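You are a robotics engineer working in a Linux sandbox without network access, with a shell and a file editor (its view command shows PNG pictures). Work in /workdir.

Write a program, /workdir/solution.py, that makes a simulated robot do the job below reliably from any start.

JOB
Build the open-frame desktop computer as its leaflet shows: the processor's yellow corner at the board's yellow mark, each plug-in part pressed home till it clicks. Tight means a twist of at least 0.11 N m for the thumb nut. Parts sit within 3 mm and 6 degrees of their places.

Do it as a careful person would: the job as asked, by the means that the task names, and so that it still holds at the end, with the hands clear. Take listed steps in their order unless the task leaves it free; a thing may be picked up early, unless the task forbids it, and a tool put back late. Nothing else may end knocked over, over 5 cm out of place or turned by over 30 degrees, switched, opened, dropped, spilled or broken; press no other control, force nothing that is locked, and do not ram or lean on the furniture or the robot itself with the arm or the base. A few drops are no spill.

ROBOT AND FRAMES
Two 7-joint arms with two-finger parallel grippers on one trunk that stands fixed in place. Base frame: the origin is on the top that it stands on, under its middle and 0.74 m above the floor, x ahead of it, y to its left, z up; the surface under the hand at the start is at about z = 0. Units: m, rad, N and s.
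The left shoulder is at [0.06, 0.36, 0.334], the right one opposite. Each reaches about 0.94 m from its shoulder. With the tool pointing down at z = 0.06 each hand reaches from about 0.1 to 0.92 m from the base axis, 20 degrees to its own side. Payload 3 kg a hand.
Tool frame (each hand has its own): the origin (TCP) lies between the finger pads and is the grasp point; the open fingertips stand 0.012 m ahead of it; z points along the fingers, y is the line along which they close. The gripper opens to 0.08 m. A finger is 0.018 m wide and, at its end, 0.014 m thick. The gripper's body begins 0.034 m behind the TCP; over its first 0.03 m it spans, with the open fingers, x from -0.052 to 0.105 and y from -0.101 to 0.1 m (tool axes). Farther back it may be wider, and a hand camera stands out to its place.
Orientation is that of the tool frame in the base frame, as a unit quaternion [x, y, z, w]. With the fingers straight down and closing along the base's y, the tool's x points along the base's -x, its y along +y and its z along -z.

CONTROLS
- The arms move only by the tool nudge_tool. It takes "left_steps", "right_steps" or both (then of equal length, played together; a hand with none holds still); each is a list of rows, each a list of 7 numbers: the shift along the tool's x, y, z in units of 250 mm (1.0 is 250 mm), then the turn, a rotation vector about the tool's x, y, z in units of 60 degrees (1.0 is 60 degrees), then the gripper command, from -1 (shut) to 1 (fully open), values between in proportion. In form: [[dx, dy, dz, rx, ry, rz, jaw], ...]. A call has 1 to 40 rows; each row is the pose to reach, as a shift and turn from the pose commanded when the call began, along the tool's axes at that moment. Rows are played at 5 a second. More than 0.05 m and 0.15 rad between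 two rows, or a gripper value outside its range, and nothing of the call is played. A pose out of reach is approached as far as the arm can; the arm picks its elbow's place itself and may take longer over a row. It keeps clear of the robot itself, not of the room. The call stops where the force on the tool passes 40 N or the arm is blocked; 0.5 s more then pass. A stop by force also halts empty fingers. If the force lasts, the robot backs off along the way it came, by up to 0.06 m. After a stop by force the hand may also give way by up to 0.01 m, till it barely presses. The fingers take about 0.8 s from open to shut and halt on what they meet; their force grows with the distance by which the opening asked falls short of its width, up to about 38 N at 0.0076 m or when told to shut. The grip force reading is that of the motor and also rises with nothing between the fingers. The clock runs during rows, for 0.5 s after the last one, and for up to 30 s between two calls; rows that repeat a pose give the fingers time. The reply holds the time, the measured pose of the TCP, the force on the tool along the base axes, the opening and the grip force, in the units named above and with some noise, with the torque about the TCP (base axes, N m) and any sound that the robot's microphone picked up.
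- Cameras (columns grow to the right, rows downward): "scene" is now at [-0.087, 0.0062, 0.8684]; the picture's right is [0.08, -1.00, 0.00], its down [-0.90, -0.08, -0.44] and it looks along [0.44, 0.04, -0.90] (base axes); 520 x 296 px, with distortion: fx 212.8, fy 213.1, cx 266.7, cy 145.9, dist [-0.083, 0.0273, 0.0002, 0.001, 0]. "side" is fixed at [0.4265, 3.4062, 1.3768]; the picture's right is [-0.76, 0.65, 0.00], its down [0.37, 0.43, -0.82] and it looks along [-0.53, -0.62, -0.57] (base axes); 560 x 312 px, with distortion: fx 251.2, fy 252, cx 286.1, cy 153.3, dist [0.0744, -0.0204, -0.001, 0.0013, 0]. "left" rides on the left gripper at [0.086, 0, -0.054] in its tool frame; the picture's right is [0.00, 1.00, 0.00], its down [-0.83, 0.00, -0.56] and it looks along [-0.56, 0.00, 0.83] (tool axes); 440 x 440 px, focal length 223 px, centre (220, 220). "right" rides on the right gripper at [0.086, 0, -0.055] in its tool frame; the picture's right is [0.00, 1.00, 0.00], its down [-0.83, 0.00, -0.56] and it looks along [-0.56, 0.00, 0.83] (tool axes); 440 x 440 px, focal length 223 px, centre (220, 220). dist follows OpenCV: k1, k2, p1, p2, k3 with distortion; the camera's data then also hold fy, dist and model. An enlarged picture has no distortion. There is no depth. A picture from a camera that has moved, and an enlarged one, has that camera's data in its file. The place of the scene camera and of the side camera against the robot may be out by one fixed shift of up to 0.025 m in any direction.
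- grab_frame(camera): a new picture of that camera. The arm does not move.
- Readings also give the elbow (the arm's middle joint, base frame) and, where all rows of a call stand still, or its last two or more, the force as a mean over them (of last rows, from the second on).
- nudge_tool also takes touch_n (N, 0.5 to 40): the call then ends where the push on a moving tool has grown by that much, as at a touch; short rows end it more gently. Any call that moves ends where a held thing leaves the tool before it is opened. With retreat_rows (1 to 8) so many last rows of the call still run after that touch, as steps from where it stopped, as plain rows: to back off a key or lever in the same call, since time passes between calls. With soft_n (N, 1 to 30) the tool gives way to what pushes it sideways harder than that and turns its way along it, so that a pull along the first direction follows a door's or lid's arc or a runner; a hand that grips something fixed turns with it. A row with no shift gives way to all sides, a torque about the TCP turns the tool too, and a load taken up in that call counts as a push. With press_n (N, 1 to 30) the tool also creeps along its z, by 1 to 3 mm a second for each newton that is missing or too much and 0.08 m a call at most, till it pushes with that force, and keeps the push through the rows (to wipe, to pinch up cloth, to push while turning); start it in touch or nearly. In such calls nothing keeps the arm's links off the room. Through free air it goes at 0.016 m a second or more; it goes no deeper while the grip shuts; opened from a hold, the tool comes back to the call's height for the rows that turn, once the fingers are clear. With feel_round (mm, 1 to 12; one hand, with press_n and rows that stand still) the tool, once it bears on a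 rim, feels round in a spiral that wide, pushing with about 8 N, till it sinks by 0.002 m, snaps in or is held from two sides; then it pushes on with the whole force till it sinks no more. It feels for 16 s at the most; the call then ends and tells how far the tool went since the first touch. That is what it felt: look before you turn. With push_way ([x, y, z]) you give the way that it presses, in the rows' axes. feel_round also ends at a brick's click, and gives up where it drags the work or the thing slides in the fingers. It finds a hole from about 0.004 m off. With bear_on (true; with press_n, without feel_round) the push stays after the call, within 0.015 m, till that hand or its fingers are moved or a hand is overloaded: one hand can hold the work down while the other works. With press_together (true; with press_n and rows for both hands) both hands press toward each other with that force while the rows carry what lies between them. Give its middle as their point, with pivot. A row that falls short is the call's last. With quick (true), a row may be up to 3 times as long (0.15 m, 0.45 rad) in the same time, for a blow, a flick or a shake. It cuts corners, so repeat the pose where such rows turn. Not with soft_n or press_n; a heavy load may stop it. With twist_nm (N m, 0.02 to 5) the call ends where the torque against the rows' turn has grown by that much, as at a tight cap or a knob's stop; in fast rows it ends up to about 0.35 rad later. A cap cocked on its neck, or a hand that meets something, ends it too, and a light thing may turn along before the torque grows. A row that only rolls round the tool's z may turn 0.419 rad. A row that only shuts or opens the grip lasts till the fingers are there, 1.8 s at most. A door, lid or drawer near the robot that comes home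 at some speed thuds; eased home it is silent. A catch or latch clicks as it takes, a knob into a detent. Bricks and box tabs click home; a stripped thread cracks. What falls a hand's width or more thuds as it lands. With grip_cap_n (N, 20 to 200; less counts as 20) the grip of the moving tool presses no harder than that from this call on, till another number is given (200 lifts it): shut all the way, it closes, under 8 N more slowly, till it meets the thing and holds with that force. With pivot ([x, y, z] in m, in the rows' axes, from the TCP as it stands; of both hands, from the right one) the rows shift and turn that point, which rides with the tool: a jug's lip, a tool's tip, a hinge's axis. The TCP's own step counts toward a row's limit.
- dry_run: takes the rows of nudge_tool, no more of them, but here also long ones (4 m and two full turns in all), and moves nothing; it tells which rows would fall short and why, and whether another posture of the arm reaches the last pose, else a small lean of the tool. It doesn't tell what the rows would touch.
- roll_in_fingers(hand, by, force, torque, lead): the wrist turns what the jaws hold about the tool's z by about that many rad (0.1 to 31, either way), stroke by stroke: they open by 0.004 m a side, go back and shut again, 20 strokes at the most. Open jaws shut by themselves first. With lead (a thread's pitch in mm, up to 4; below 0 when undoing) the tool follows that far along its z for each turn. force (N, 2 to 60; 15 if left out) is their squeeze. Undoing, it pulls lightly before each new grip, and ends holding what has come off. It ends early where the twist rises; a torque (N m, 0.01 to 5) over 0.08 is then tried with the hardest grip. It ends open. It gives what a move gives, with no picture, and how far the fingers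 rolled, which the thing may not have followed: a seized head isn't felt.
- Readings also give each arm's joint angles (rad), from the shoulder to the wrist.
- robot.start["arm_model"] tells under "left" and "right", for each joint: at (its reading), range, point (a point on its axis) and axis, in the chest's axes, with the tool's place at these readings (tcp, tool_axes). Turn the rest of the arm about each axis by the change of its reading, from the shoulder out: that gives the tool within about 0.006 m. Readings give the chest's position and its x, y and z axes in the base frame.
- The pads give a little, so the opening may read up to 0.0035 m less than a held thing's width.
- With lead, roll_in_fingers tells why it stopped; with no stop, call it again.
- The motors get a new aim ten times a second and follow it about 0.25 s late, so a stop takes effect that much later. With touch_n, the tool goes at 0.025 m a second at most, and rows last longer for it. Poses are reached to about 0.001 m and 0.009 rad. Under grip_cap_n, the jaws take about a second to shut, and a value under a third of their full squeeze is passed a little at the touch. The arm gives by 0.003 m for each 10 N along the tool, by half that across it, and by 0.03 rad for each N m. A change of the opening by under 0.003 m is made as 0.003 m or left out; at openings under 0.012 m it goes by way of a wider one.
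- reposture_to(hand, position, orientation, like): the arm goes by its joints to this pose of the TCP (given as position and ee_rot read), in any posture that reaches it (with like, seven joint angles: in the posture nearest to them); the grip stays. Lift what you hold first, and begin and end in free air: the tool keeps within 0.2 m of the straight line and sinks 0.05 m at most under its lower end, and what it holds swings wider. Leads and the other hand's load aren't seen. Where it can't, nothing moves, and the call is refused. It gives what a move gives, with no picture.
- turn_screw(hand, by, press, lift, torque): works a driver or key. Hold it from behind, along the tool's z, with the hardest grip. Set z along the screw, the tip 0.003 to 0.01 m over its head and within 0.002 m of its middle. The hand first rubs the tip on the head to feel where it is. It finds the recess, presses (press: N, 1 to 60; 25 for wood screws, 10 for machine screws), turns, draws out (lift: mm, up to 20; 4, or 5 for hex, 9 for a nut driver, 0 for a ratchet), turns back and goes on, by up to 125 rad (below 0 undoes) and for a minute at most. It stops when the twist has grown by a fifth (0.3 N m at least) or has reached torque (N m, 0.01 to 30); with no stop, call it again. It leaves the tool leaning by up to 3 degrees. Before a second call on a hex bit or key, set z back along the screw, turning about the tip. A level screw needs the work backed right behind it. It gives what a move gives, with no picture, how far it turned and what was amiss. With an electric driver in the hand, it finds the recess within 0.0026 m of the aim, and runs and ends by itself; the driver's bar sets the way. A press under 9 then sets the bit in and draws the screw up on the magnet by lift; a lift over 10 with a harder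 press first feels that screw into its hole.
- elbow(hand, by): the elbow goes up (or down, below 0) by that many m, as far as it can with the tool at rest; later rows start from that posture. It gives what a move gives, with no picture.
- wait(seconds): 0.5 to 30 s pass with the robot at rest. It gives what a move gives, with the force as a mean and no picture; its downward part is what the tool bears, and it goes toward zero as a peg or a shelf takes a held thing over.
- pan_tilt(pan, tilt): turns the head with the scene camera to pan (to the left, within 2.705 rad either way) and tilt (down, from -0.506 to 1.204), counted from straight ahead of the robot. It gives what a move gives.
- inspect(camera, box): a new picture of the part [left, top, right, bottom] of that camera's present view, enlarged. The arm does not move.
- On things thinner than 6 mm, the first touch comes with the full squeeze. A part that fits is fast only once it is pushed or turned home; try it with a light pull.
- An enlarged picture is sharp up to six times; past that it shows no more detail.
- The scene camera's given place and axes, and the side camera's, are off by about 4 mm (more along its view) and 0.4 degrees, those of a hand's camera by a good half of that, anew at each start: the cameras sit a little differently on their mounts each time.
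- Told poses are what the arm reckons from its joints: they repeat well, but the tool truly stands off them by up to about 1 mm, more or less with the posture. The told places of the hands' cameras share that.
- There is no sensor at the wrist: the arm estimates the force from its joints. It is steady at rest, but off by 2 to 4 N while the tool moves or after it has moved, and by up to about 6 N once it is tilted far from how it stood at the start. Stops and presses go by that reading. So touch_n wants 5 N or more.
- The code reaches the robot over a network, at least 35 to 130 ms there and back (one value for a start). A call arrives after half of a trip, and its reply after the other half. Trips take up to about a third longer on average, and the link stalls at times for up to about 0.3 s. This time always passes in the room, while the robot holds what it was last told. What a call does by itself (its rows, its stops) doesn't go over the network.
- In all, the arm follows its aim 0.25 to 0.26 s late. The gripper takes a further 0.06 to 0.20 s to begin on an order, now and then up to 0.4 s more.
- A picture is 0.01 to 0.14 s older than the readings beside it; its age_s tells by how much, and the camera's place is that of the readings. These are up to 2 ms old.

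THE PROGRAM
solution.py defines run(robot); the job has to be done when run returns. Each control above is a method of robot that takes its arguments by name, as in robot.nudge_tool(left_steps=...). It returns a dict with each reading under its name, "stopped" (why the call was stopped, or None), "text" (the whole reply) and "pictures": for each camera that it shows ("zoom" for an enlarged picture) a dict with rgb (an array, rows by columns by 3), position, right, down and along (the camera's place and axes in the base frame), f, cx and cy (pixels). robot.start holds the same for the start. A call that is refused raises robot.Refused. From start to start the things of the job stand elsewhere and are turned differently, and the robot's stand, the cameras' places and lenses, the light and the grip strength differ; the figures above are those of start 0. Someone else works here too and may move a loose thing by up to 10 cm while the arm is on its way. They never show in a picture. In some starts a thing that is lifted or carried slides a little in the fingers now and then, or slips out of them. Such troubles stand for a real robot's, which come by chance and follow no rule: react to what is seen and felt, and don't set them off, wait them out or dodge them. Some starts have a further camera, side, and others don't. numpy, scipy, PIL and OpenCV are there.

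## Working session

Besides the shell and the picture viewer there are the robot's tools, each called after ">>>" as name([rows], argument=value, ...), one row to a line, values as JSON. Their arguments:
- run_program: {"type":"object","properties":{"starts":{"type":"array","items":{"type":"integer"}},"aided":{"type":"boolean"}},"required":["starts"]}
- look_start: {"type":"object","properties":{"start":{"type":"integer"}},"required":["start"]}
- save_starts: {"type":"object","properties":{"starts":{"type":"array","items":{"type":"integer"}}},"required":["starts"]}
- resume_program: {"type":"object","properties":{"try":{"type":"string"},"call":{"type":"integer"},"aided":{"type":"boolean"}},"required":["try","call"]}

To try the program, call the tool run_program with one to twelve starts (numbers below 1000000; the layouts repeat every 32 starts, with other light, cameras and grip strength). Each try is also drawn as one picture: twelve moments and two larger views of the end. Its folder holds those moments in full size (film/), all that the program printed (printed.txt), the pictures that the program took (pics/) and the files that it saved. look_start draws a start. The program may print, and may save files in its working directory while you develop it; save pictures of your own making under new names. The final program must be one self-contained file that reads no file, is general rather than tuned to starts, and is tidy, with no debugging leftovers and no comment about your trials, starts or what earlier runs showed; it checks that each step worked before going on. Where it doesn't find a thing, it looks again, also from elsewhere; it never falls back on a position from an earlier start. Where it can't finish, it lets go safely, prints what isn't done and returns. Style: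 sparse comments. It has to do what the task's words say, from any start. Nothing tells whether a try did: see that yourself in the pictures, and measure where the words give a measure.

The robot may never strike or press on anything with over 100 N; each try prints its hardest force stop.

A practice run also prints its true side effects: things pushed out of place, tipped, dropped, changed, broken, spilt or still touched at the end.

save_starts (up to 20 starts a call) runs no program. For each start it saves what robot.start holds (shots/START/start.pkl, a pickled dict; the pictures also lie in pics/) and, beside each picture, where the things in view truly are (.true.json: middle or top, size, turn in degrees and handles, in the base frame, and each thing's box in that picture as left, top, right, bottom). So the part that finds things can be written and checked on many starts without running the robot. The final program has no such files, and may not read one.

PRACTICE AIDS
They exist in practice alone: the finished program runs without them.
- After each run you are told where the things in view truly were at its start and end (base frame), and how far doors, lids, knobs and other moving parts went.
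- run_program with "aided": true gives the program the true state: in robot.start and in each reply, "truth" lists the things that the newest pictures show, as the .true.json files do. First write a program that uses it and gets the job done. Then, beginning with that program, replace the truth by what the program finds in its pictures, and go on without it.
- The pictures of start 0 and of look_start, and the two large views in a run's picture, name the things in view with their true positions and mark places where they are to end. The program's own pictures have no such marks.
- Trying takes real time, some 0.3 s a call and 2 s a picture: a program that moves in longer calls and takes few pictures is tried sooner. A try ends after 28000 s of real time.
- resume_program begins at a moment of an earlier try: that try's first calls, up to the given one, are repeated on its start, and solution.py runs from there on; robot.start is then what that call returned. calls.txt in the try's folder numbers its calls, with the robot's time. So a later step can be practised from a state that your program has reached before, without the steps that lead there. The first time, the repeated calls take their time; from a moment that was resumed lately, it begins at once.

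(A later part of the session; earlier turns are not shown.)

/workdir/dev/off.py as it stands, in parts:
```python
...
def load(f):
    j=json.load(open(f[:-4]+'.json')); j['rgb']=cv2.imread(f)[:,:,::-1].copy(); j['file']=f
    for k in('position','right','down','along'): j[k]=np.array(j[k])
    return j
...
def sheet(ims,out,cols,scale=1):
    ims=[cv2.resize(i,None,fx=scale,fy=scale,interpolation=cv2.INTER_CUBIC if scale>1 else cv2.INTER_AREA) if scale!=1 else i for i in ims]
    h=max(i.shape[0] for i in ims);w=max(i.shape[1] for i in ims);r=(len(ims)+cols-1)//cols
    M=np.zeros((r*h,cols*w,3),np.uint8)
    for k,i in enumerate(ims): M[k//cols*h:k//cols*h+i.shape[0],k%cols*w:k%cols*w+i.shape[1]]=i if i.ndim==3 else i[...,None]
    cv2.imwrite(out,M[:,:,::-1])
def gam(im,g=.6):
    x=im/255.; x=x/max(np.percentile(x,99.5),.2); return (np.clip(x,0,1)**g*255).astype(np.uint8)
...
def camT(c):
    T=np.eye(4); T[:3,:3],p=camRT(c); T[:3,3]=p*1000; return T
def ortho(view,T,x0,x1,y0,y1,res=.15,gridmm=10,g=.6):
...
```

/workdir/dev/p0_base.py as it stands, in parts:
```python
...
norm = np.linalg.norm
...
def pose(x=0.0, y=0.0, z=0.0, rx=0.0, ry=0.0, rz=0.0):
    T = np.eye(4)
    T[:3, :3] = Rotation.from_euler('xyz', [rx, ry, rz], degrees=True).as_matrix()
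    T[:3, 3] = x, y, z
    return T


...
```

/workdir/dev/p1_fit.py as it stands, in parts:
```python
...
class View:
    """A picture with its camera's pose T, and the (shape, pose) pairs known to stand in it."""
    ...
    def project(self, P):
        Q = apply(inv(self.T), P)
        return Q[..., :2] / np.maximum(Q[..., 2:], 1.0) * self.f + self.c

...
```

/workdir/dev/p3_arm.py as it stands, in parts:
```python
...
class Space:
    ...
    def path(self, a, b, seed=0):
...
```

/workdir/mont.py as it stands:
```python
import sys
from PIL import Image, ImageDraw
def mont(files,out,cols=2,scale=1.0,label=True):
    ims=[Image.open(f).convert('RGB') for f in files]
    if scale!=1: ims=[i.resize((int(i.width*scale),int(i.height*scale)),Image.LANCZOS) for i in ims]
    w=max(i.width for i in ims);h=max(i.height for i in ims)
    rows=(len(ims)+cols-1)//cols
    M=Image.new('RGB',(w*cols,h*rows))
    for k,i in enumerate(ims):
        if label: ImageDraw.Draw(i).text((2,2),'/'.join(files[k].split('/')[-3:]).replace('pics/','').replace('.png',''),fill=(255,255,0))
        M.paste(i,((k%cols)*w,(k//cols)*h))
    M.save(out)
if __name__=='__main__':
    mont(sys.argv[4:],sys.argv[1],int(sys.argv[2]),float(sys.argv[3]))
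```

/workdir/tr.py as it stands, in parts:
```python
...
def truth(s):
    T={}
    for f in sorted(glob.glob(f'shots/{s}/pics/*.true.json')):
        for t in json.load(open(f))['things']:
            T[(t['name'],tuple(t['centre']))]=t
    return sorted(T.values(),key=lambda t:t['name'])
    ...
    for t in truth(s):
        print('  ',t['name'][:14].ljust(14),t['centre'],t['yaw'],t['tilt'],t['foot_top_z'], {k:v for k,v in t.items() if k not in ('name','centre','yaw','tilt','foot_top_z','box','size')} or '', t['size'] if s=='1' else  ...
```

>>> run_program(starts=[8,9,10,11,12,13,14,15], aided=true)

```text
start 8: the program ran to its end; ended at 24 s after 24 calls; force stops 0; side effects: none; picture: runs/009_start8/film.png
truly, at the start (base frame, m): open computer frame middle [0.295, -0.054, 0.019], turned 176.0 degrees; main board middle [0.333, 0.187, 0.036], turned -92.0 degrees; brass spacer middle [0.474, 0.256, 0.007], turned -89.0 degrees; processor middle [0.485, 0.135, 0.002], turned -139.0 degrees; thumb nut middle [0.482, 0.013, 0.005], turned 90.0 degrees; thumb nut middle [0.554, 0.165, 0.005], turned 1.0 degrees; memory module middle [0.359, -0.235, 0.026], turned -89.0 degrees; memory module middle [0.359, -0.273, 0.026], turned -89.0 degrees; graphics card middle [0.267, -0.484, 0.01], turned 3.0 degrees; wireless card middle [0.4, -0.407, 0.025], turned -89.0 degrees; boot stick middle [0.352, -0.408, 0.03], turned -89.0 degrees; power module middle [0.385, -0.318, 0.029], turned -89.0 degrees; power button module middle [0.538, -0.427, 0.008], turned -62.0 degrees; drive module middle [0.593, -0.336, 0.007], turned 18.0 degrees; heat sink middle [0.489, -0.074, 0.02], turned -72.0 degrees; cooling fan middle [0.537, -0.232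, 0.007], turned -81.0 degrees
truly, at the end (base frame, m): open computer frame middle [0.295, -0.054, 0.019], turned 176.0 degrees; main board middle [0.333, 0.187, 0.036], turned -92.0 degrees; brass spacer middle [0.474, 0.256, 0.007], turned -89.0 degrees; brass spacer middle [0.269, 0.09, 0.007], turned 71.0 degrees; processor middle [0.485, 0.135, 0.002], turned -139.0 degrees; thumb nut middle [0.482, 0.013, 0.005], turned 90.0 degrees; thumb nut middle [0.554, 0.165, 0.005], turned 1.0 degrees; memory module middle [0.359, -0.235, 0.026], turned -89.0 degrees; memory module middle [0.359, -0.273, 0.026], turned -89.0 degrees; graphics card middle [0.267, -0.484, 0.01], turned 3.0 degrees; wireless card middle [0.4, -0.407, 0.025], turned -89.0 degrees; boot stick middle [0.352, -0.408, 0.03], turned -89.0 degrees; power module middle [0.385, -0.318, 0.029], turned -89.0 degrees; power button module middle [0.538, -0.427, 0.008], turned -62.0 degrees; drive module middle [0.593, -0.336, 0.007], turned 18.0 degrees; heat sink middle [0.489, -0.074, 0.02], turned -72.0 degrees

start 9: the program ran to its end; ended at 28 s after 25 calls; force stops 0; side effects: none; picture: runs/009_start9/film.png
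truly, at the start (base frame, m): open computer frame middle [0.332, -0.067, 0.019], turned -88.0 degrees; main board middle [0.353, 0.198, 0.036], turned -90.0 degrees; brass spacer middle [0.476, 0.222, 0.007], turned -53.0 degrees; brass spacer middle [0.462, 0.276, 0.007], turned -179.0 degrees; processor middle [0.496, 0.114, 0.002], turned -116.0 degrees; thumb nut middle [0.631, 0.289, 0.005], turned 173.0 degrees; memory module middle [0.389, -0.24, 0.026], turned -89.0 degrees; memory module middle [0.39, -0.278, 0.026], turned -89.0 degrees; graphics card middle [0.615, -0.408, 0.01], turned 126.0 degrees; wireless card middle [0.431, -0.412, 0.025], turned -89.0 degrees; boot stick middle [0.383, -0.413, 0.03], turned -89.0 degrees; power module middle [0.416, -0.323, 0.029], turned -89.0 degrees; power button module middle [0.244, -0.332, 0.016], turned 156.0 degrees; drive module middle [0.309, -0.517, 0.007], turned 50.0 degrees; heat sink middle [0.534, -0.078, 0.02], turned -89.0 degrees; cooling fan middle [0.521, -0.153, 0.007], turned -84.0 degrees
truly, at the end (base frame, m): open computer frame middle [0.332, -0.067, 0.019], turned -88.0 degrees; main board middle [0.353, 0.198, 0.036], turned -90.0 degrees; brass spacer middle [0.476, 0.222, 0.007], turned -53.0 degrees; brass spacer middle [0.462, 0.276, 0.007], turned -179.0 degrees; processor middle [0.496, 0.114, 0.002], turned -116.0 degrees; thumb nut middle [0.631, 0.289, 0.005], turned 173.0 degrees; thumb nut middle [0.161, 0.028, 0.005], turned 174.0 degrees; thumb nut middle [0.258, 0.088, 0.005], turned 162.0 degrees; memory module middle [0.389, -0.24, 0.026], turned -89.0 degrees; memory module middle [0.39, -0.278, 0.026], turned -89.0 degrees; graphics card middle [0.615, -0.408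, 0.01], turned 126.0 degrees; wireless card middle [0.431, -0.412, 0.025], turned -89.0 degrees; boot stick middle [0.383, -0.413, 0.03], turned -89.0 degrees; power module middle [0.416, -0.323, 0.029], turned -89.0 degrees; power button module middle [0.244, -0.332, 0.016], turned 156.0 degrees; drive module middle [0.309, -0.517, 0.007], turned 50.0 degrees

start 10: the program ran to its end; ended at 25 s after 24 calls; force stops 0; side effects: none; picture: runs/009_start10/film.png
truly, at the start (base frame, m): open computer frame middle [0.349, 0.043, 0.019], turned -86.0 degrees; main board middle [0.283, 0.271, 0.036], turned -95.0 degrees; brass spacer middle [0.422, 0.43, 0.007], turned -42.0 degrees; brass spacer middle [0.576, 0.395, 0.007], turned 131.0 degrees; brass spacer middle [0.38, 0.476, 0.007], turned -11.0 degrees; processor middle [0.478, 0.209, 0.002], turned 79.0 degrees; thumb nut middle [0.463, 0.347, 0.005], turned 103.0 degrees; thumb nut middle [0.47, 0.286, 0.005], turned 11.0 degrees; thumb nut middle [0.538, 0.486, 0.005], turned 59.0 degrees; thumb nut middle [0.529, 0.3, 0.005], turned 1.0 degrees; memory module middle [0.376, -0.147, 0.026], turned -86.0 degrees; memory module middle [0.378, -0.185, 0.026], turned -86.0 degrees; graphics card middle [0.164, -0.213, 0.014], turned -21.0 degrees; wireless card middle [0.425, -0.317, 0.025], turned -86.0 degrees; boot stick middle [0.377, -0.32, 0.03], turned -86.0 degrees; power module middle [0.406, -0.228, 0.029], turned -86.0 degrees
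truly, at the end (base frame, m): open computer frame middle [0.349, 0.043, 0.019], turned -86.0 degrees; main board middle [0.283, 0.271, 0.036], turned -95.0 degrees; brass spacer middle [0.422, 0.43, 0.007], turned -42.0 degrees; brass spacer middle [0.576, 0.395, 0.007], turned 131.0 degrees; brass spacer middle [0.38, 0.476, 0.007], turned -11.0 degrees; processor middle [0.478, 0.209, 0.002], turned 79.0 degrees; thumb nut middle [0.463, 0.347, 0.005], turned 103.0 degrees; thumb nut middle [0.47, 0.286, 0.005], turned 11.0 degrees; thumb nut middle [0.538, 0.486, 0.005], turned 59.0 degrees; thumb nut middle [0.529, 0.3, 0.005], turned 1.0 degrees; memory module middle [0.376, -0.147, 0.026], turned -86.0 degrees; memory module middle [0.378, -0.185, 0.026], turned -86.0 degrees; graphics card middle [0.164, -0.213, 0.014], turned -21.0 degrees; wireless card middle [0.425, -0.317, 0.025], turned -86.0 degrees; boot stick middle [0.377, -0.32, 0.03], turned -86.0 degrees; power module middle [0.406, -0.228, 0.029], turned -86.0 degrees

start 11: the program ran to its end; ended at 26 s after 24 calls; force stops 0; side effects: none; picture: runs/009_start11/film.png
truly, at the start (base frame, m): open computer frame middle [0.364, -0.055, 0.019], turned -88.0 degrees; main board middle [0.326, 0.176, 0.036], turned -92.0 degrees; brass spacer middle [0.528, 0.258, 0.007], turned 69.0 degrees; processor middle [0.456, 0.199, 0.002], turned 5.0 degrees; thumb nut middle [0.527, 0.101, 0.005], turned -93.0 degrees; thumb nut middle [0.562, 0.071, 0.005], turned 4.0 degrees; thumb nut middle [0.521, 0.35, 0.005], turned -57.0 degrees; memory module middle [0.396, -0.242, 0.026], turned -90.0 degrees; memory module middle [0.396, -0.28, 0.026], turned -90.0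 degrees; graphics card middle [0.151, -0.194, 0.01], turned -18.0 degrees; wireless card middle [0.434, -0.415, 0.025], turned -90.0 degrees; power module middle [0.421, -0.325, 0.029], turned -90.0 degrees; drive module middle [0.569, -0.32, 0.007], turned 54.0 degrees; heat sink middle [0.541, -0.065, 0.02], turned -90.0 degrees; cooling fan middle [0.537, -0.179, 0.007], turned 164.0 degrees; card holder middle [0.361, -0.33, 0.01], turned -90.0 degrees
truly, at the end (base frame, m): open computer frame middle [0.364, -0.055, 0.019], turned -88.0 degrees; main board middle [0.326, 0.176, 0.036], turned -92.0 degrees; brass spacer middle [0.528, 0.258, 0.007], turned 69.0 degrees; brass spacer middle [0.217, 0.097, 0.007], turned 174.0 degrees; processor middle [0.456, 0.199, 0.002], turned 5.0 degrees; thumb nut middle [0.527, 0.101, 0.005], turned -93.0 degrees; thumb nut middle [0.562, 0.071, 0.005], turned 4.0 degrees; thumb nut middle [0.521, 0.35, 0.005], turned -57.0 degrees; memory module middle [0.396, -0.242, 0.026], turned -90.0 degrees; memory module middle [0.396, -0.28, 0.026], turned -90.0 degrees; graphics card middle [0.151, -0.194, 0.01], turned -18.0 degrees; wireless card middle [0.434, -0.415, 0.025], turned -90.0 degrees; boot stick middle [0.386, -0.415, 0.03], turned -90.0 degrees; power module middle [0.421, -0.325, 0.029], turned -90.0 degrees; power button module middle [0.384, -0.533, 0.008], turned -19.0 degrees; drive module middle [0.569, -0.32, 0.007], turned 54.0 degrees

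start 12: the program ran to its end; ended at 25 s after 24 calls; force stops 0; side effects: none; picture: runs/009_start12/film.png
truly, at the start (base frame, m): open computer frame middle [0.226, -0.012, 0.019], turned -89.0 degrees; main board middle [0.25, 0.226, 0.036], turned -91.0 degrees; processor middle [0.41, -0.017, 0.016], turned 5.0 degrees; thumb nut middle [0.457, 0.198, 0.005], turned 149.0 degrees; memory module middle [0.29, -0.186, 0.026], turned -90.0 degrees; memory module middle [0.29, -0.224, 0.026], turned -90.0 degrees; graphics card middle [0.287, -0.47, 0.01], turned 0.0 degrees; power module middle [0.315, -0.269, 0.029], turned -90.0 degrees; drive module middle [0.499, -0.291, 0.007], turned -150.0 degrees; heat sink middle [0.459, 0.341, 0.02], turned -121.0 degrees; cooling fan middle [0.399, -0.111, 0.007], turned -99.0 degrees; computer leaflet middle [0.583, -0.01, 0.133], turned -90.0 degrees; processor block middle [0.422, 0.0, 0.007], turned -54.0 degrees; card holder middle [0.255, -0.274, 0.01], turned -90.0 degrees
truly, at the end (base frame, m): open computer frame middle [0.226, -0.012, 0.019], turned -89.0 degrees; main board middle [0.25, 0.226, 0.036], turned -91.0 degrees; brass spacer middle [0.386, 0.053, 0.007], turned 19.0 degrees; processor middle [0.41, -0.017, 0.016], turned 5.0 degrees; thumb nut middle [0.457, 0.198, 0.005], turned 149.0 degrees; memory module middle [0.29, -0.186, 0.026], turned -90.0 degrees; memory module middle [0.29, -0.224, 0.026], turned -90.0 degrees; graphics card middle [0.287, -0.47, 0.01], turned 0.0 degrees; wireless card middle [0.329, -0.359, 0.025], turned -90.0 degrees; boot stick middle [0.281, -0.359, 0.03], turned -90.0 degrees; power module middle [0.315, -0.269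, 0.029], turned -90.0 degrees; power button module middle [0.005, -0.236, 0.008], turned -126.0 degrees; drive module middle [0.499, -0.291, 0.007], turned -150.0 degrees; heat sink middle [0.459, 0.341, 0.02], turned -121.0 degrees; cooling fan middle [0.399, -0.111, 0.007], turned -99.0 degrees

start 13: the program ran to its end; ended at 24 s after 24 calls; force stops 0; side effects: none; picture: runs/009_start13/film.png
truly, at the start (base frame, m): open computer frame middle [0.319, -0.009, 0.019], turned -91.0 degrees; main board middle [0.273, 0.257, 0.036], turned -96.0 degrees; brass spacer middle [0.377, 0.374, 0.007], turned 56.0 degrees; brass spacer middle [0.357, 0.422, 0.007], turned 126.0 degrees; processor middle [0.415, 0.183, 0.002], turned -109.0 degrees; thumb nut middle [0.438, 0.265, 0.005], turned -29.0 degrees; thumb nut middle [0.453, 0.319, 0.005], turned -99.0 degrees; thumb nut middle [0.401, 0.262, 0.005], turned 108.0 degrees; thumb nut middle [0.418, 0.344, 0.005], turned -13.0 degrees; memory module middle [0.357, -0.202, 0.026], turned -89.0 degrees; memory module middle [0.358, -0.24, 0.026], turned -89.0 degrees; graphics card middle [0.14, -0.193, 0.014], turned -176.0 degrees; boot stick middle [0.351, -0.375, 0.03], turned -89.0 degrees; power module middle [0.384, -0.284, 0.029], turned -89.0 degrees; power button module middle [0.211, -0.329, 0.016], turned 158.0 degrees; drive module middle [0.244, -0.472, 0.007], turned -61.0 degrees
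truly, at the end (base frame, m): open computer frame middle [0.319, -0.009, 0.019], turned -91.0 degrees; main board middle [0.273, 0.257, 0.036], turned -96.0 degrees; brass spacer middle [0.183, 0.069, 0.007], turned -153.0 degrees; brass spacer middle [0.377, 0.374, 0.007], turned 56.0 degrees; brass spacer middle [0.357, 0.422, 0.007], turned 126.0 degrees; processor middle [0.415, 0.183, 0.002], turned -109.0 degrees; thumb nut middle [0.438, 0.265, 0.005], turned -29.0 degrees; thumb nut middle [0.453, 0.319, 0.005], turned -99.0 degrees; thumb nut middle [0.401, 0.262, 0.005], turned 108.0 degrees; thumb nut middle [0.418, 0.344, 0.005], turned -13.0 degrees; memory module middle [0.357, -0.202, 0.026], turned -89.0 degrees; memory module middle [0.358, -0.24, 0.026], turned -89.0 degrees; graphics card middle [0.14, -0.193, 0.014], turned -176.0 degrees; wireless card middle [0.399, -0.374, 0.025], turned -89.0 degrees; boot stick middle [0.351, -0.375, 0.03], turned -89.0 degrees; power module middle [0.384, -0.284, 0.029], turned -89.0 degrees

start 14: the program ran to its end; ended at 25 s after 24 calls; force stops 0; side effects: none; picture: runs/009_start14/film.png
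truly, at the start (base frame, m): open computer frame middle [0.353, 0.032, 0.019], turned -89.0 degrees; main board middle [0.324, 0.317, 0.036], turned -100.0 degrees; brass spacer middle [0.451, 0.327, 0.007], turned -130.0 degrees; brass spacer middle [0.487, 0.09, 0.007], turned -18.0 degrees; processor middle [0.507, 0.186, 0.01], turned 79.0 degrees; thumb nut middle [0.501, 0.268, 0.005], turned -143.0 degrees; thumb nut middle [0.519, 0.333, 0.005], turned -120.0 degrees; memory module middle [0.428, -0.138, 0.026], turned -93.0 degrees; memory module middle [0.425, -0.176, 0.026], turned -93.0 degrees; graphics card middle [0.242, -0.26, 0.014], turned -94.0 degrees; wireless card middle [0.456, -0.313, 0.025], turned -93.0 degrees; power module middle [0.448, -0.222, 0.029], turned -93.0 degrees; power button module middle [0.158, 0.117, 0.008], turned 72.0 degrees; drive module middle [0.547, -0.274, 0.007], turned 81.0 degrees; heat sink middle [0.594, 0.359, 0.02], turned 30.0 degrees; cooling fan middle [0.518, -0.008, 0.007], turned 67.0 degrees
truly, at the end (base frame, m): open computer frame middle [0.353, 0.032, 0.019], turned -89.0 degrees; main board middle [0.324, 0.317, 0.036], turned -100.0 degrees; brass spacer middle [0.451, 0.327, 0.007], turned -130.0 degrees; brass spacer middle [0.369, 0.182, 0.007], turned -13.0 degrees; brass spacer middle [0.487, 0.09, 0.007], turned -18.0 degrees; processor middle [0.507, 0.186, 0.01], turned 79.0 degrees; thumb nut middle [0.501, 0.268, 0.005], turned -143.0 degrees; thumb nut middle [0.519, 0.333, 0.005], turned -120.0 degrees; memory module middle [0.428, -0.138, 0.026], turned -93.0 degrees; memory module middle [0.425, -0.176, 0.026], turned -93.0 degrees; graphics card middle [0.242, -0.26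, 0.014], turned -94.0 degrees; wireless card middle [0.456, -0.313, 0.025], turned -93.0 degrees; boot stick middle [0.408, -0.31, 0.03], turned -93.0 degrees; power module middle [0.448, -0.222, 0.029], turned -93.0 degrees; power button module middle [0.158, 0.117, 0.008], turned 72.0 degrees; drive module middle [0.547, -0.274, 0.007], turned 81.0 degrees

start 15: the program ran to its end; ended at 25 s after 24 calls; force stops 0; side effects: none; picture: runs/009_start15/film.png
truly, at the start (base frame, m): open computer frame middle [0.309, 0.036, 0.019], turned 174.0 degrees; main board middle [0.336, 0.275, 0.036], turned -88.0 degrees; brass spacer middle [0.481, 0.256, 0.007], turned 153.0 degrees; brass spacer middle [0.448, 0.276, 0.007], turned -12.0 degrees; processor middle [0.531, 0.185, 0.002], turned -32.0 degrees; thumb nut middle [0.455, 0.086, 0.005], turned 162.0 degrees; thumb nut middle [0.454, 0.208, 0.005], turned -147.0 degrees; thumb nut middle [0.453, 0.162, 0.005], turned 77.0 degrees; memory module middle [0.363, -0.176, 0.026], turned -92.0 degrees; memory module middle [0.362, -0.214, 0.026], turned -92.0 degrees; graphics card middle [0.154, -0.216, 0.014], turned -45.0 degrees; power module middle [0.385, -0.26, 0.029], turned -92.0 degrees; power button module middle [0.107, -0.071, 0.008], turned -162.0 degrees; drive module middle [0.544, -0.341, 0.007], turned -112.0 degrees; heat sink middle [0.51, -0.023, 0.02], turned -100.0 degrees; cooling fan middle [0.526, -0.187, 0.007], turned -23.0 degrees
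truly, at the end (base frame, m): open computer frame middle [0.309, 0.036, 0.019], turned 174.0 degrees; main board middle [0.336, 0.275, 0.036], turned -88.0 degrees; brass spacer middle [0.481, 0.256, 0.007], turned 153.0 degrees; brass spacer middle [0.448, 0.276, 0.007], turned -12.0 degrees; processor middle [0.531, 0.185, 0.002], turned -32.0 degrees; thumb nut middle [0.455, 0.086, 0.005], turned 162.0 degrees; thumb nut middle [0.454, 0.208, 0.005], turned -147.0 degrees; thumb nut middle [0.453, 0.162, 0.005], turned 77.0 degrees; memory module middle [0.363, -0.176, 0.026], turned -92.0 degrees; memory module middle [0.362, -0.214, 0.026], turned -92.0 degrees; graphics card middle [0.154, -0.216, 0.014], turned -45.0 degrees; wireless card middle [0.394, -0.35, 0.025], turned -92.0 degrees; boot stick middle [0.346, -0.348, 0.03], turned -92.0 degrees; power module middle [0.385, -0.26, 0.029], turned -92.0 degrees; power button module middle [0.107, -0.071, 0.008], turned -162.0 degrees; drive module middle [0.544, -0.341, 0.007], turned -112.0 degrees
```

```bash
cd /workdir && ls runs/008_start7 runs/008_start7/pics | tr '\n' ' '; cat runs/008_start*/printed.txt | head -20; python mont.py v/a.png 4 1 $(ls runs/008_start7/pics/*.png | tail -11)
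```

```text
runs/008_start7: calls.txt film film.png pics printed.txt solution.py truth.json  runs/008_start7/pics: 000_left.json 000_left.png 000_right.json 000_right.png 000_scene.json 000_scene.png 000_side.json 000_side.png 006_scene.json 006_scene.png 007_zoom.json 007_zoom.png 008_zoom.json 008_zoom.png 010_zoom.json 010_zoom.png 012_zoom.json 012_zoom.png 015_zoom.json 015_zoom.png 017_zoom.json 017_zoom.png 021_zoom.json 021_zoom.png 023_zoom.json 023_zoom.png 025_zoom.json 025_zoom.png 028_zoom.json 028_zoom.png 
```

View /workdir/v/a.png

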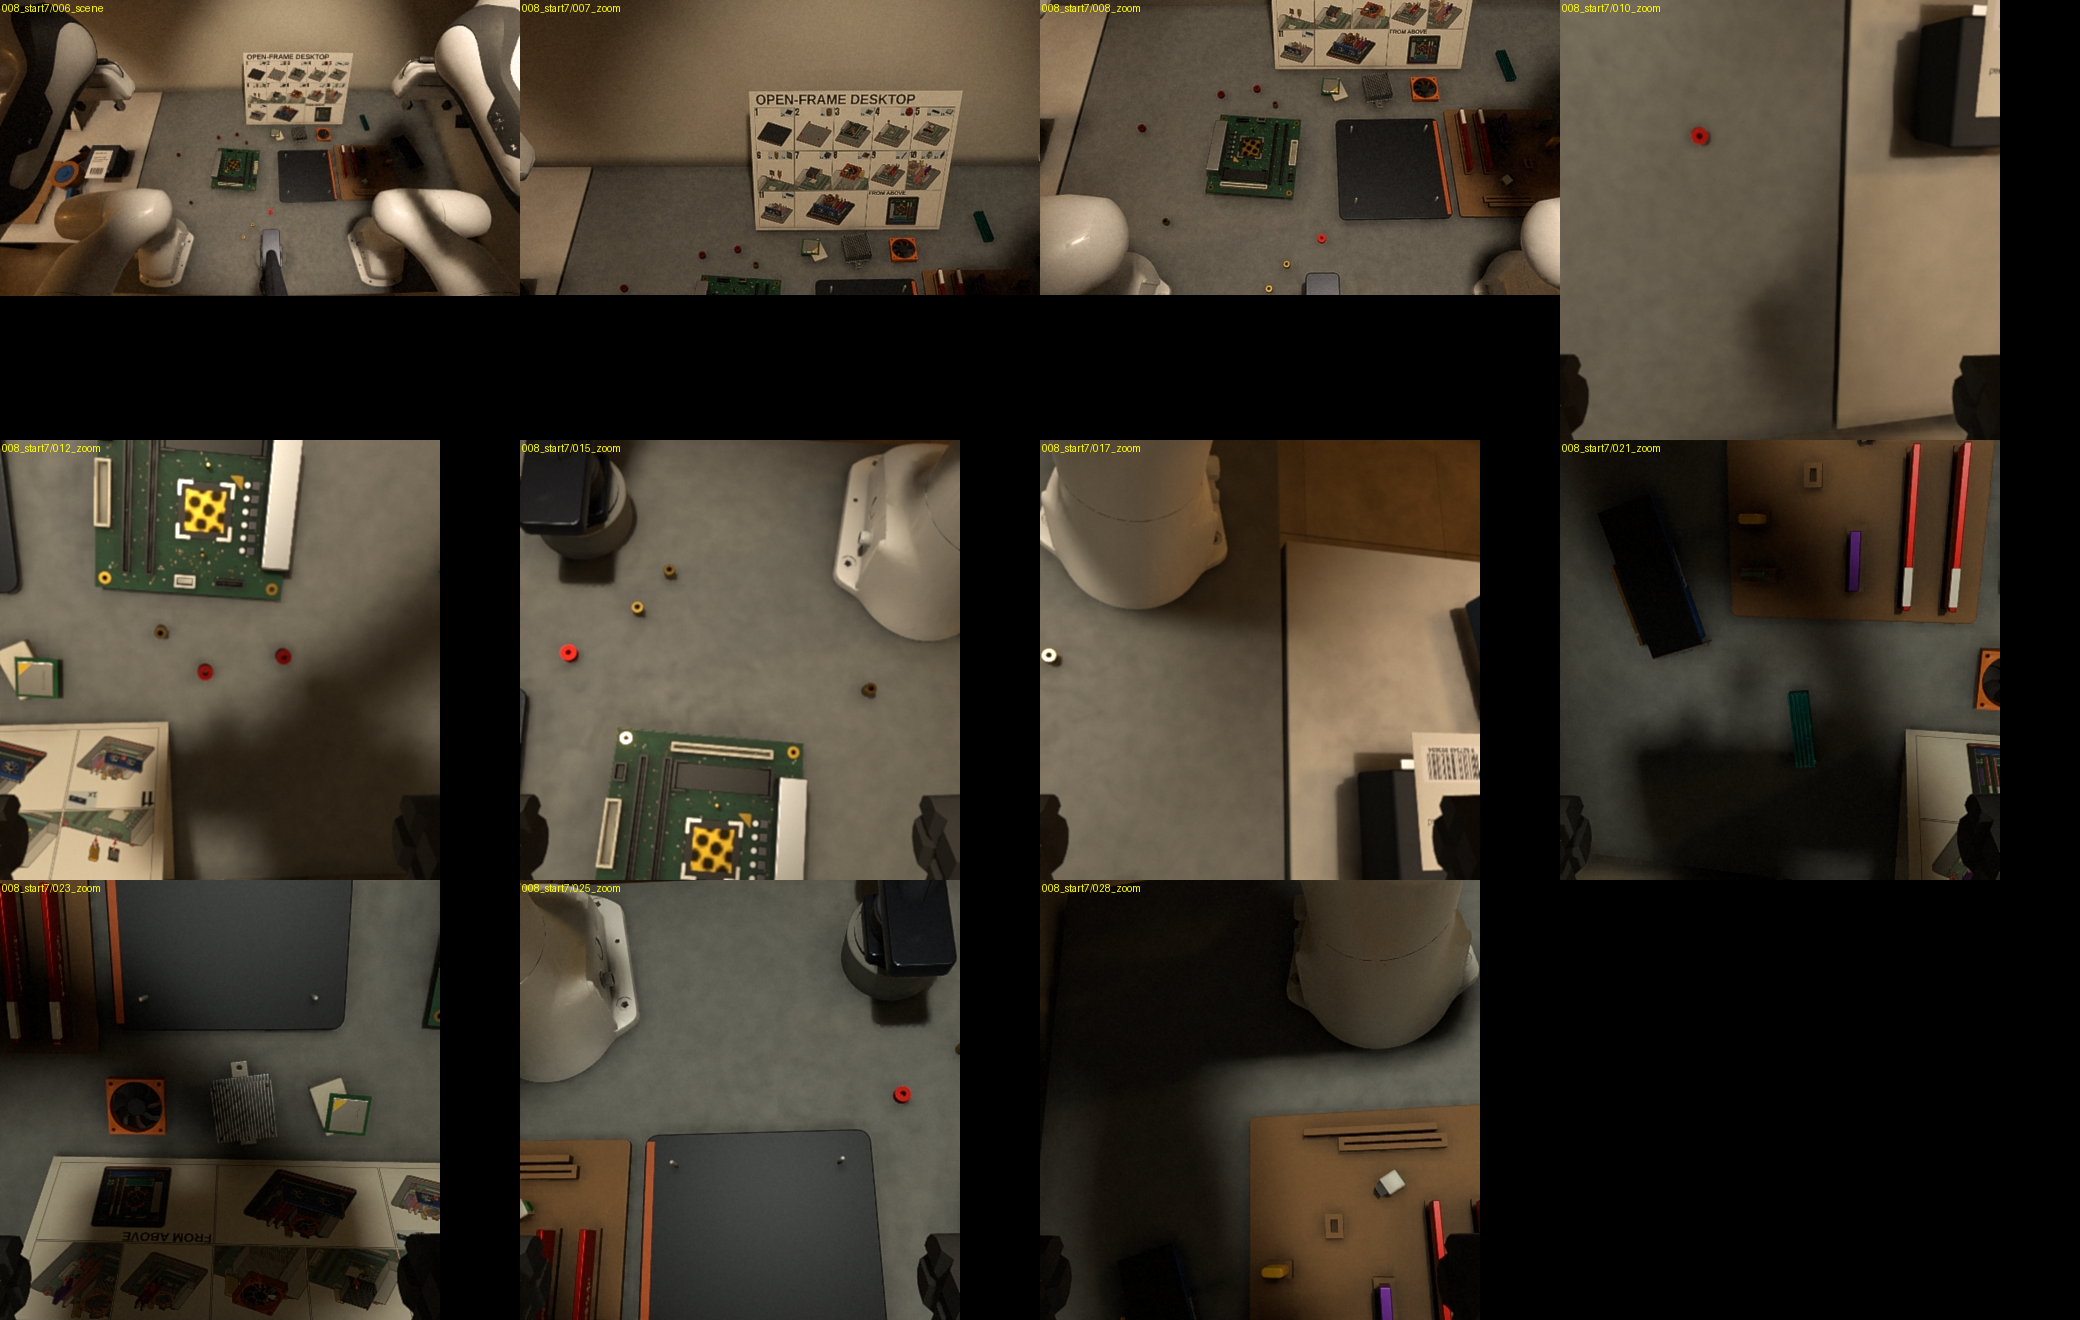

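```bash
cd /workdir && python - <<'E'
import sys; sys.path.insert(0,'dev')
from off import *
ims=[]
for s in range(16):
    d=glob.glob(f'runs/00[89]_start{s}')[0]
    f=sorted(glob.glob(d+'/pics/*_scene.png'))[-1]
    ims.append(gam(load(f)['rgb'],.7))
sheet(ims,'v/a.png',4,.95)
E
```

```text
(no output)
```

View /workdir/v/a.png

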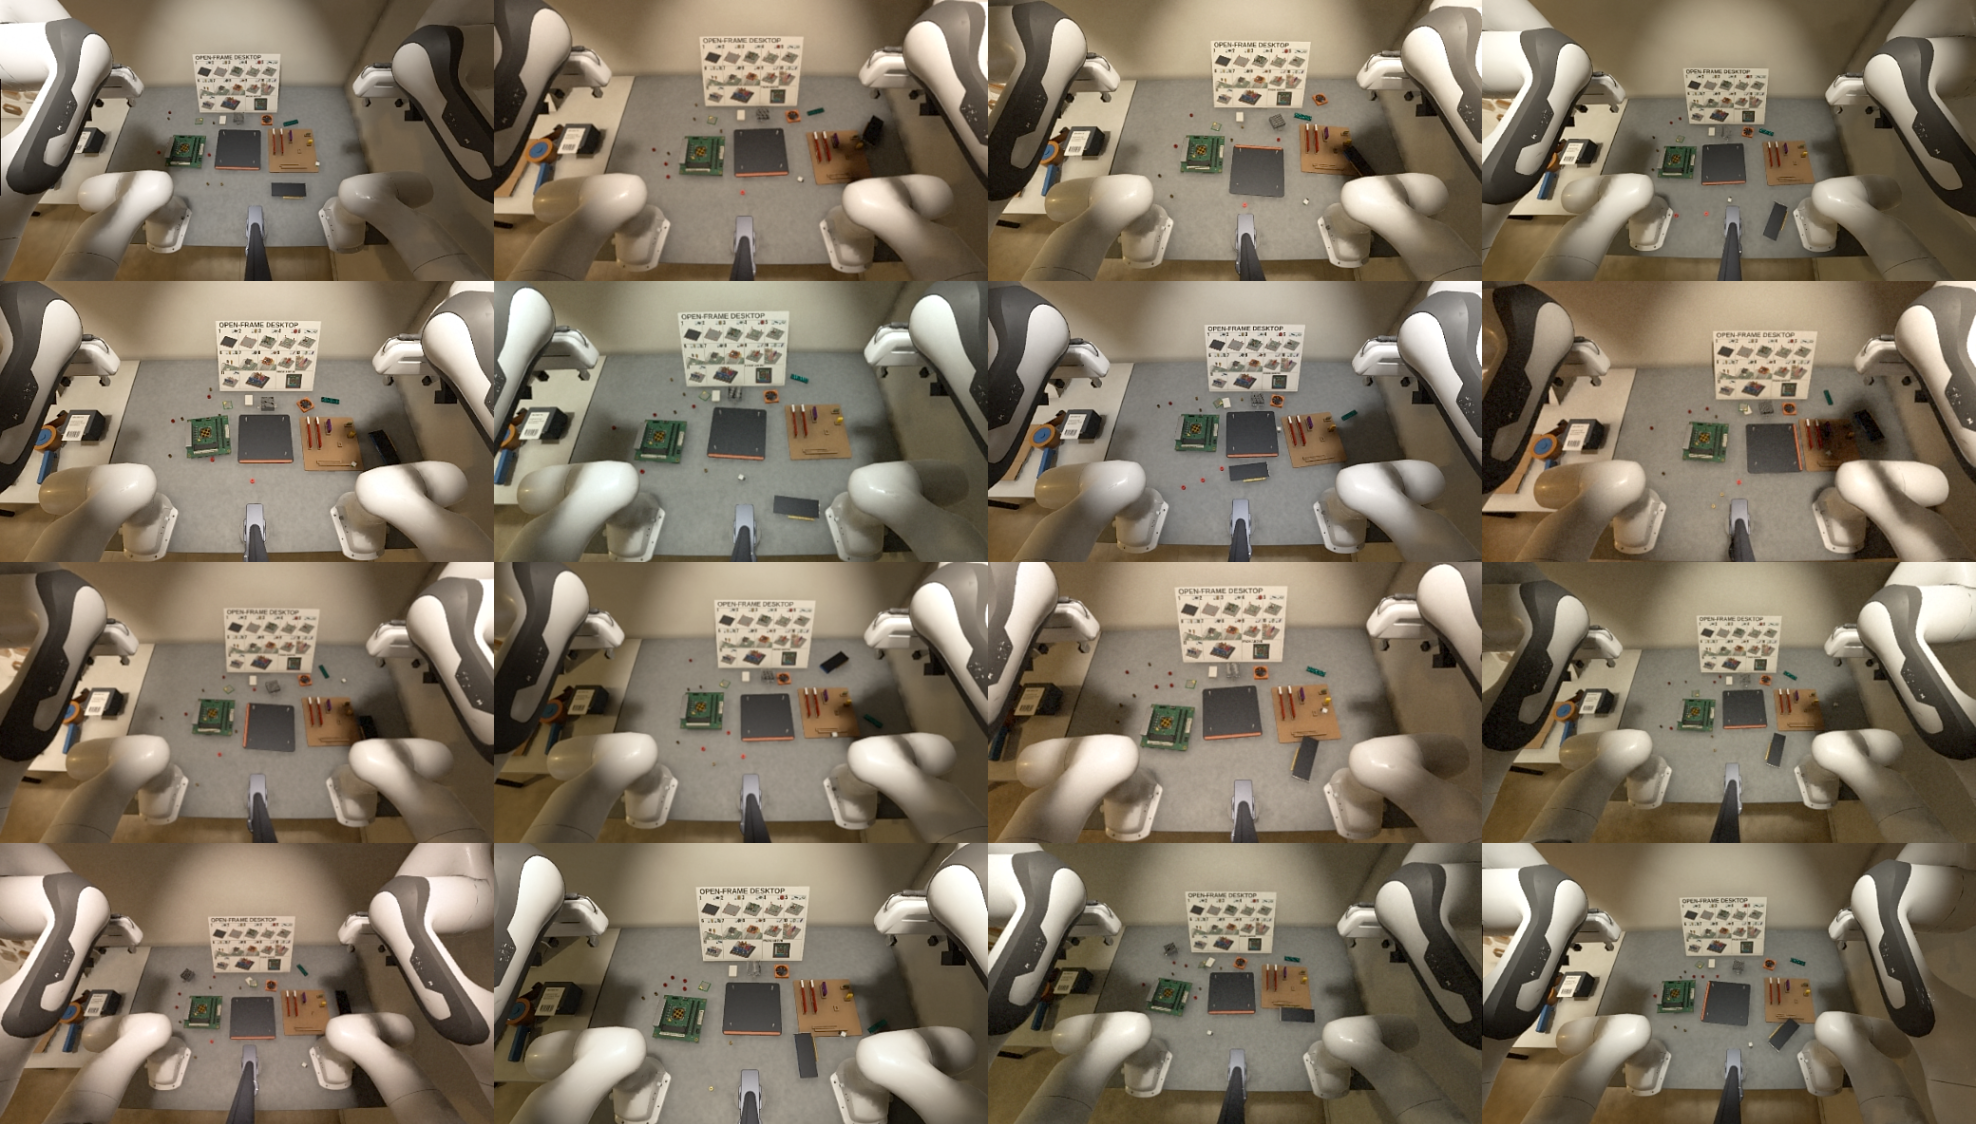

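```bash
cd /workdir && cat >> dev/off.py <<'E'
def survey(s):
    d=(glob.glob(f'/workdir/runs/00[89]_start{s}')+glob.glob(f'/workdir/runs/*_start{s}'))[0]
    f=sorted(glob.glob(d+'/pics/*_zoom.png')); T={}
    for l in json.load(open(d+'/truth.json')):
        for t in (l or []): T[(t['name'],tuple(t['centre']))]=t
    return [load(a) for a in f],list(T.values()),d
E
python - <<'E'
import sys; sys.path.insert(0,'dev')
from off import *
import collections
for s in range(16):
    P,T,d=survey(s)
    c=collections.Counter(t['name'] for t in T)
    print(s,len(P),len(T),[k for k in c if c[k] not in (1,) and k not in('brass spacer','thumb nut','memory module')],c['brass spacer'],c['thumb nut'],[(t['name'][:9],t['tilt'],t['foot_top_z']) for t in T if t['tilt'] not in(0,90) and t['name']!='wireless card'], [t['name'] for t in T if t['tilt']==90 and t['name'][:7] not in('graphic','power b')])
print(c); print([t for t in T if t['name'].startswith(('label','tape','rol'))][:2])
ims=[]
for s,n in [(6,'processor'),(14,'processor'),(12,'processor'),(7,'processor'),(1,'graphics card'),(2,'graphics card'),(4,'graphics card'),(8,'graphics card'),(9,'graphics card'),(12,'graphics card'),(10,'graphics card'),(13,'graphics card'),(14,'graphics card'),(15,'graphics card'),(10,'power button module'),(6,'power button module'),(2,'cooling fan'),(13,'drive module')]:
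    P,T,d=survey(s); t=[t for t in T if t['name']==n][0]; X=1000*np.array(t['centre'])
    vs=[View(c,camT(c)) for c in P[2:]]; v=min(vs,key=lambda v:norm(v.project(X)-220))
    r=110 if n[0]=='g' else 60
    im=ortho(v,pose(*X,rz=-90),-r,r,-r,r,r/150,0,.55).copy(); cv2.putText(im,f'{s} {X.astype(int)}',(3,15),0,.5,(255,255,0),1); ims.append(im[:300,:300])
sheet(ims,'v/a.png',6)
E
```

```text
0 10 23 [] 4 4 [] []
1 10 21 [] 4 4 [('graphics ', 99, [-0.001, 0.029])] []
2 10 20 [] 4 4 [('graphics ', 95, [-0.001, 0.034])] []
3 10 24 [] 4 4 [] []
4 10 23 [] 4 4 [] []
5 10 19 [] 4 4 [] []
6 10 19 [] 4 4 [('processor', 18, [0.0, 0.019])] []
7 10 21 [] 4 4 [] []
8 10 21 [] 4 4 [] []
9 10 21 [] 4 4 [] []
10 10 17 [] 4 4 [('graphics ', 91, [0.0, 0.028])] []
11 10 24 [] 4 4 [] []
12 10 24 [] 4 4 [] []
13 10 19 [] 4 4 [] []
14 10 21 [] 4 4 [('processor', 23, [0.0, 0.02]), ('graphics ', 98, [-0.001, 0.029])] []
15 10 21 [] 4 4 [('graphics ', 92, [0.0, 0.029])] []
Counter({'brass spacer': 4, 'thumb nut': 4, 'memory module': 2, 'open computer frame': 1, 'main board': 1, 'processor': 1, 'graphics card': 1, 'power module': 1, 'power button module': 1, 'drive module': 1, 'heat sink': 1, 'cooling fan': 1, 'wireless card': 1, 'boot stick': 1})
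[]Traceback (most recent call last):
  File "<stdin>", line 11, in <module>
IndexError: list index out of range
```

View /workdir/v/a.png

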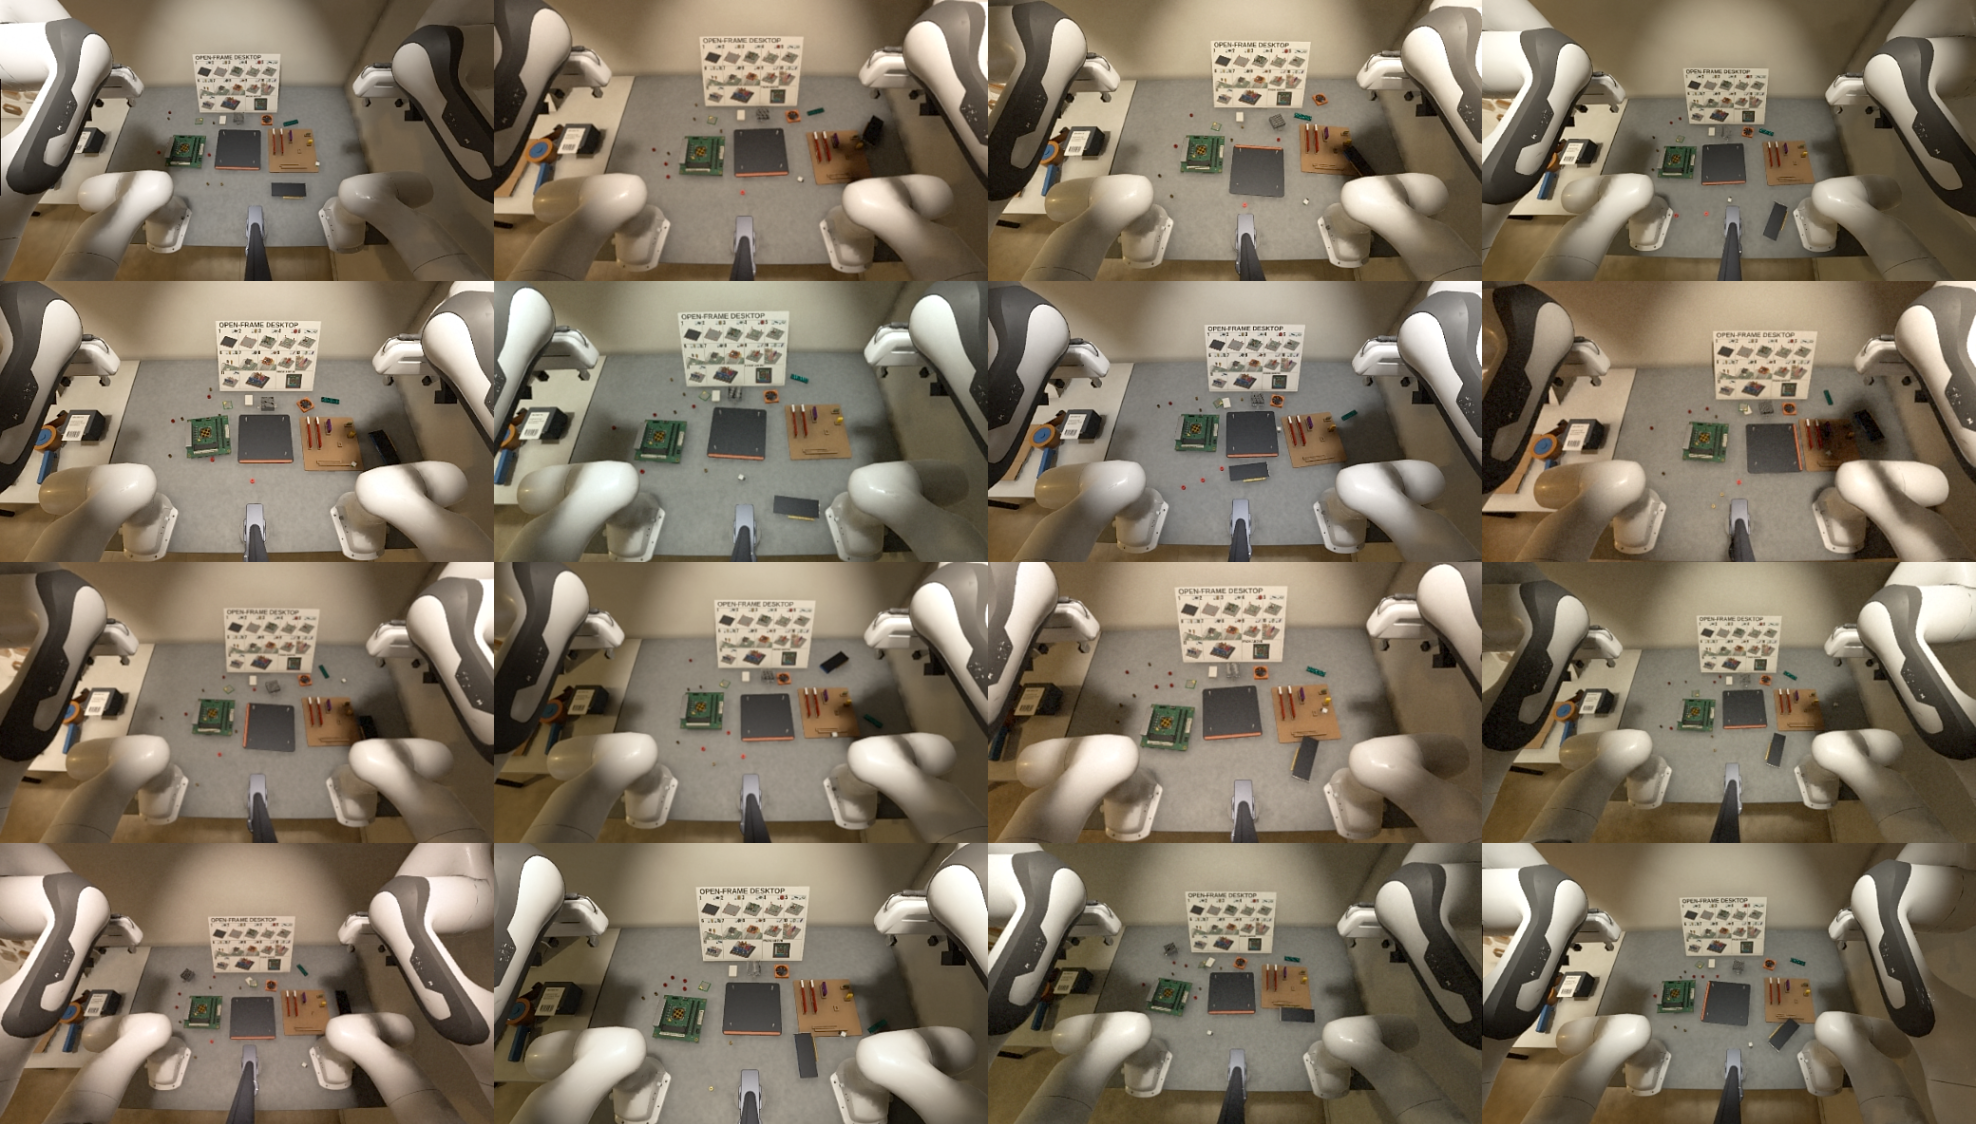

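```bash
cd /workdir && python - <<'E'
import sys; sys.path.insert(0,'dev')
from off import *
ims=[]
for s,n in [(6,'processor'),(14,'processor'),(12,'processor'),(7,'processor'),(1,'graphics card'),(2,'graphics card'),(4,'graphics card'),(8,'graphics card'),(9,'graphics card'),(12,'graphics card'),(10,'graphics card'),(13,'graphics card'),(14,'graphics card'),(15,'graphics card'),(10,'power button module'),(6,'power button module'),(12,'power button module'),(13,'drive module')]:
    P,T,d=survey(s); t=[t for t in T if t['name']==n]; X=1000*np.array(t[0]['centre']) if t else np.array([345,-300,16.])
    vs=[View(c,camT(c)) for c in P[2:]]; v=min(vs,key=lambda v:norm(v.project(X)-220))
    r=110 if n[0]=='g' else 60
    im=ortho(v,pose(*X,rz=-90),-r,r,-r,r,r/125,0,.55).copy(); cv2.putText(im,f'{s} {X.astype(int)}',(3,15),0,.5,(255,255,0),1); ims.append(im[:250,:250])
sheet(ims,'v/c.png',6)
E
```

```text
(no output)
```

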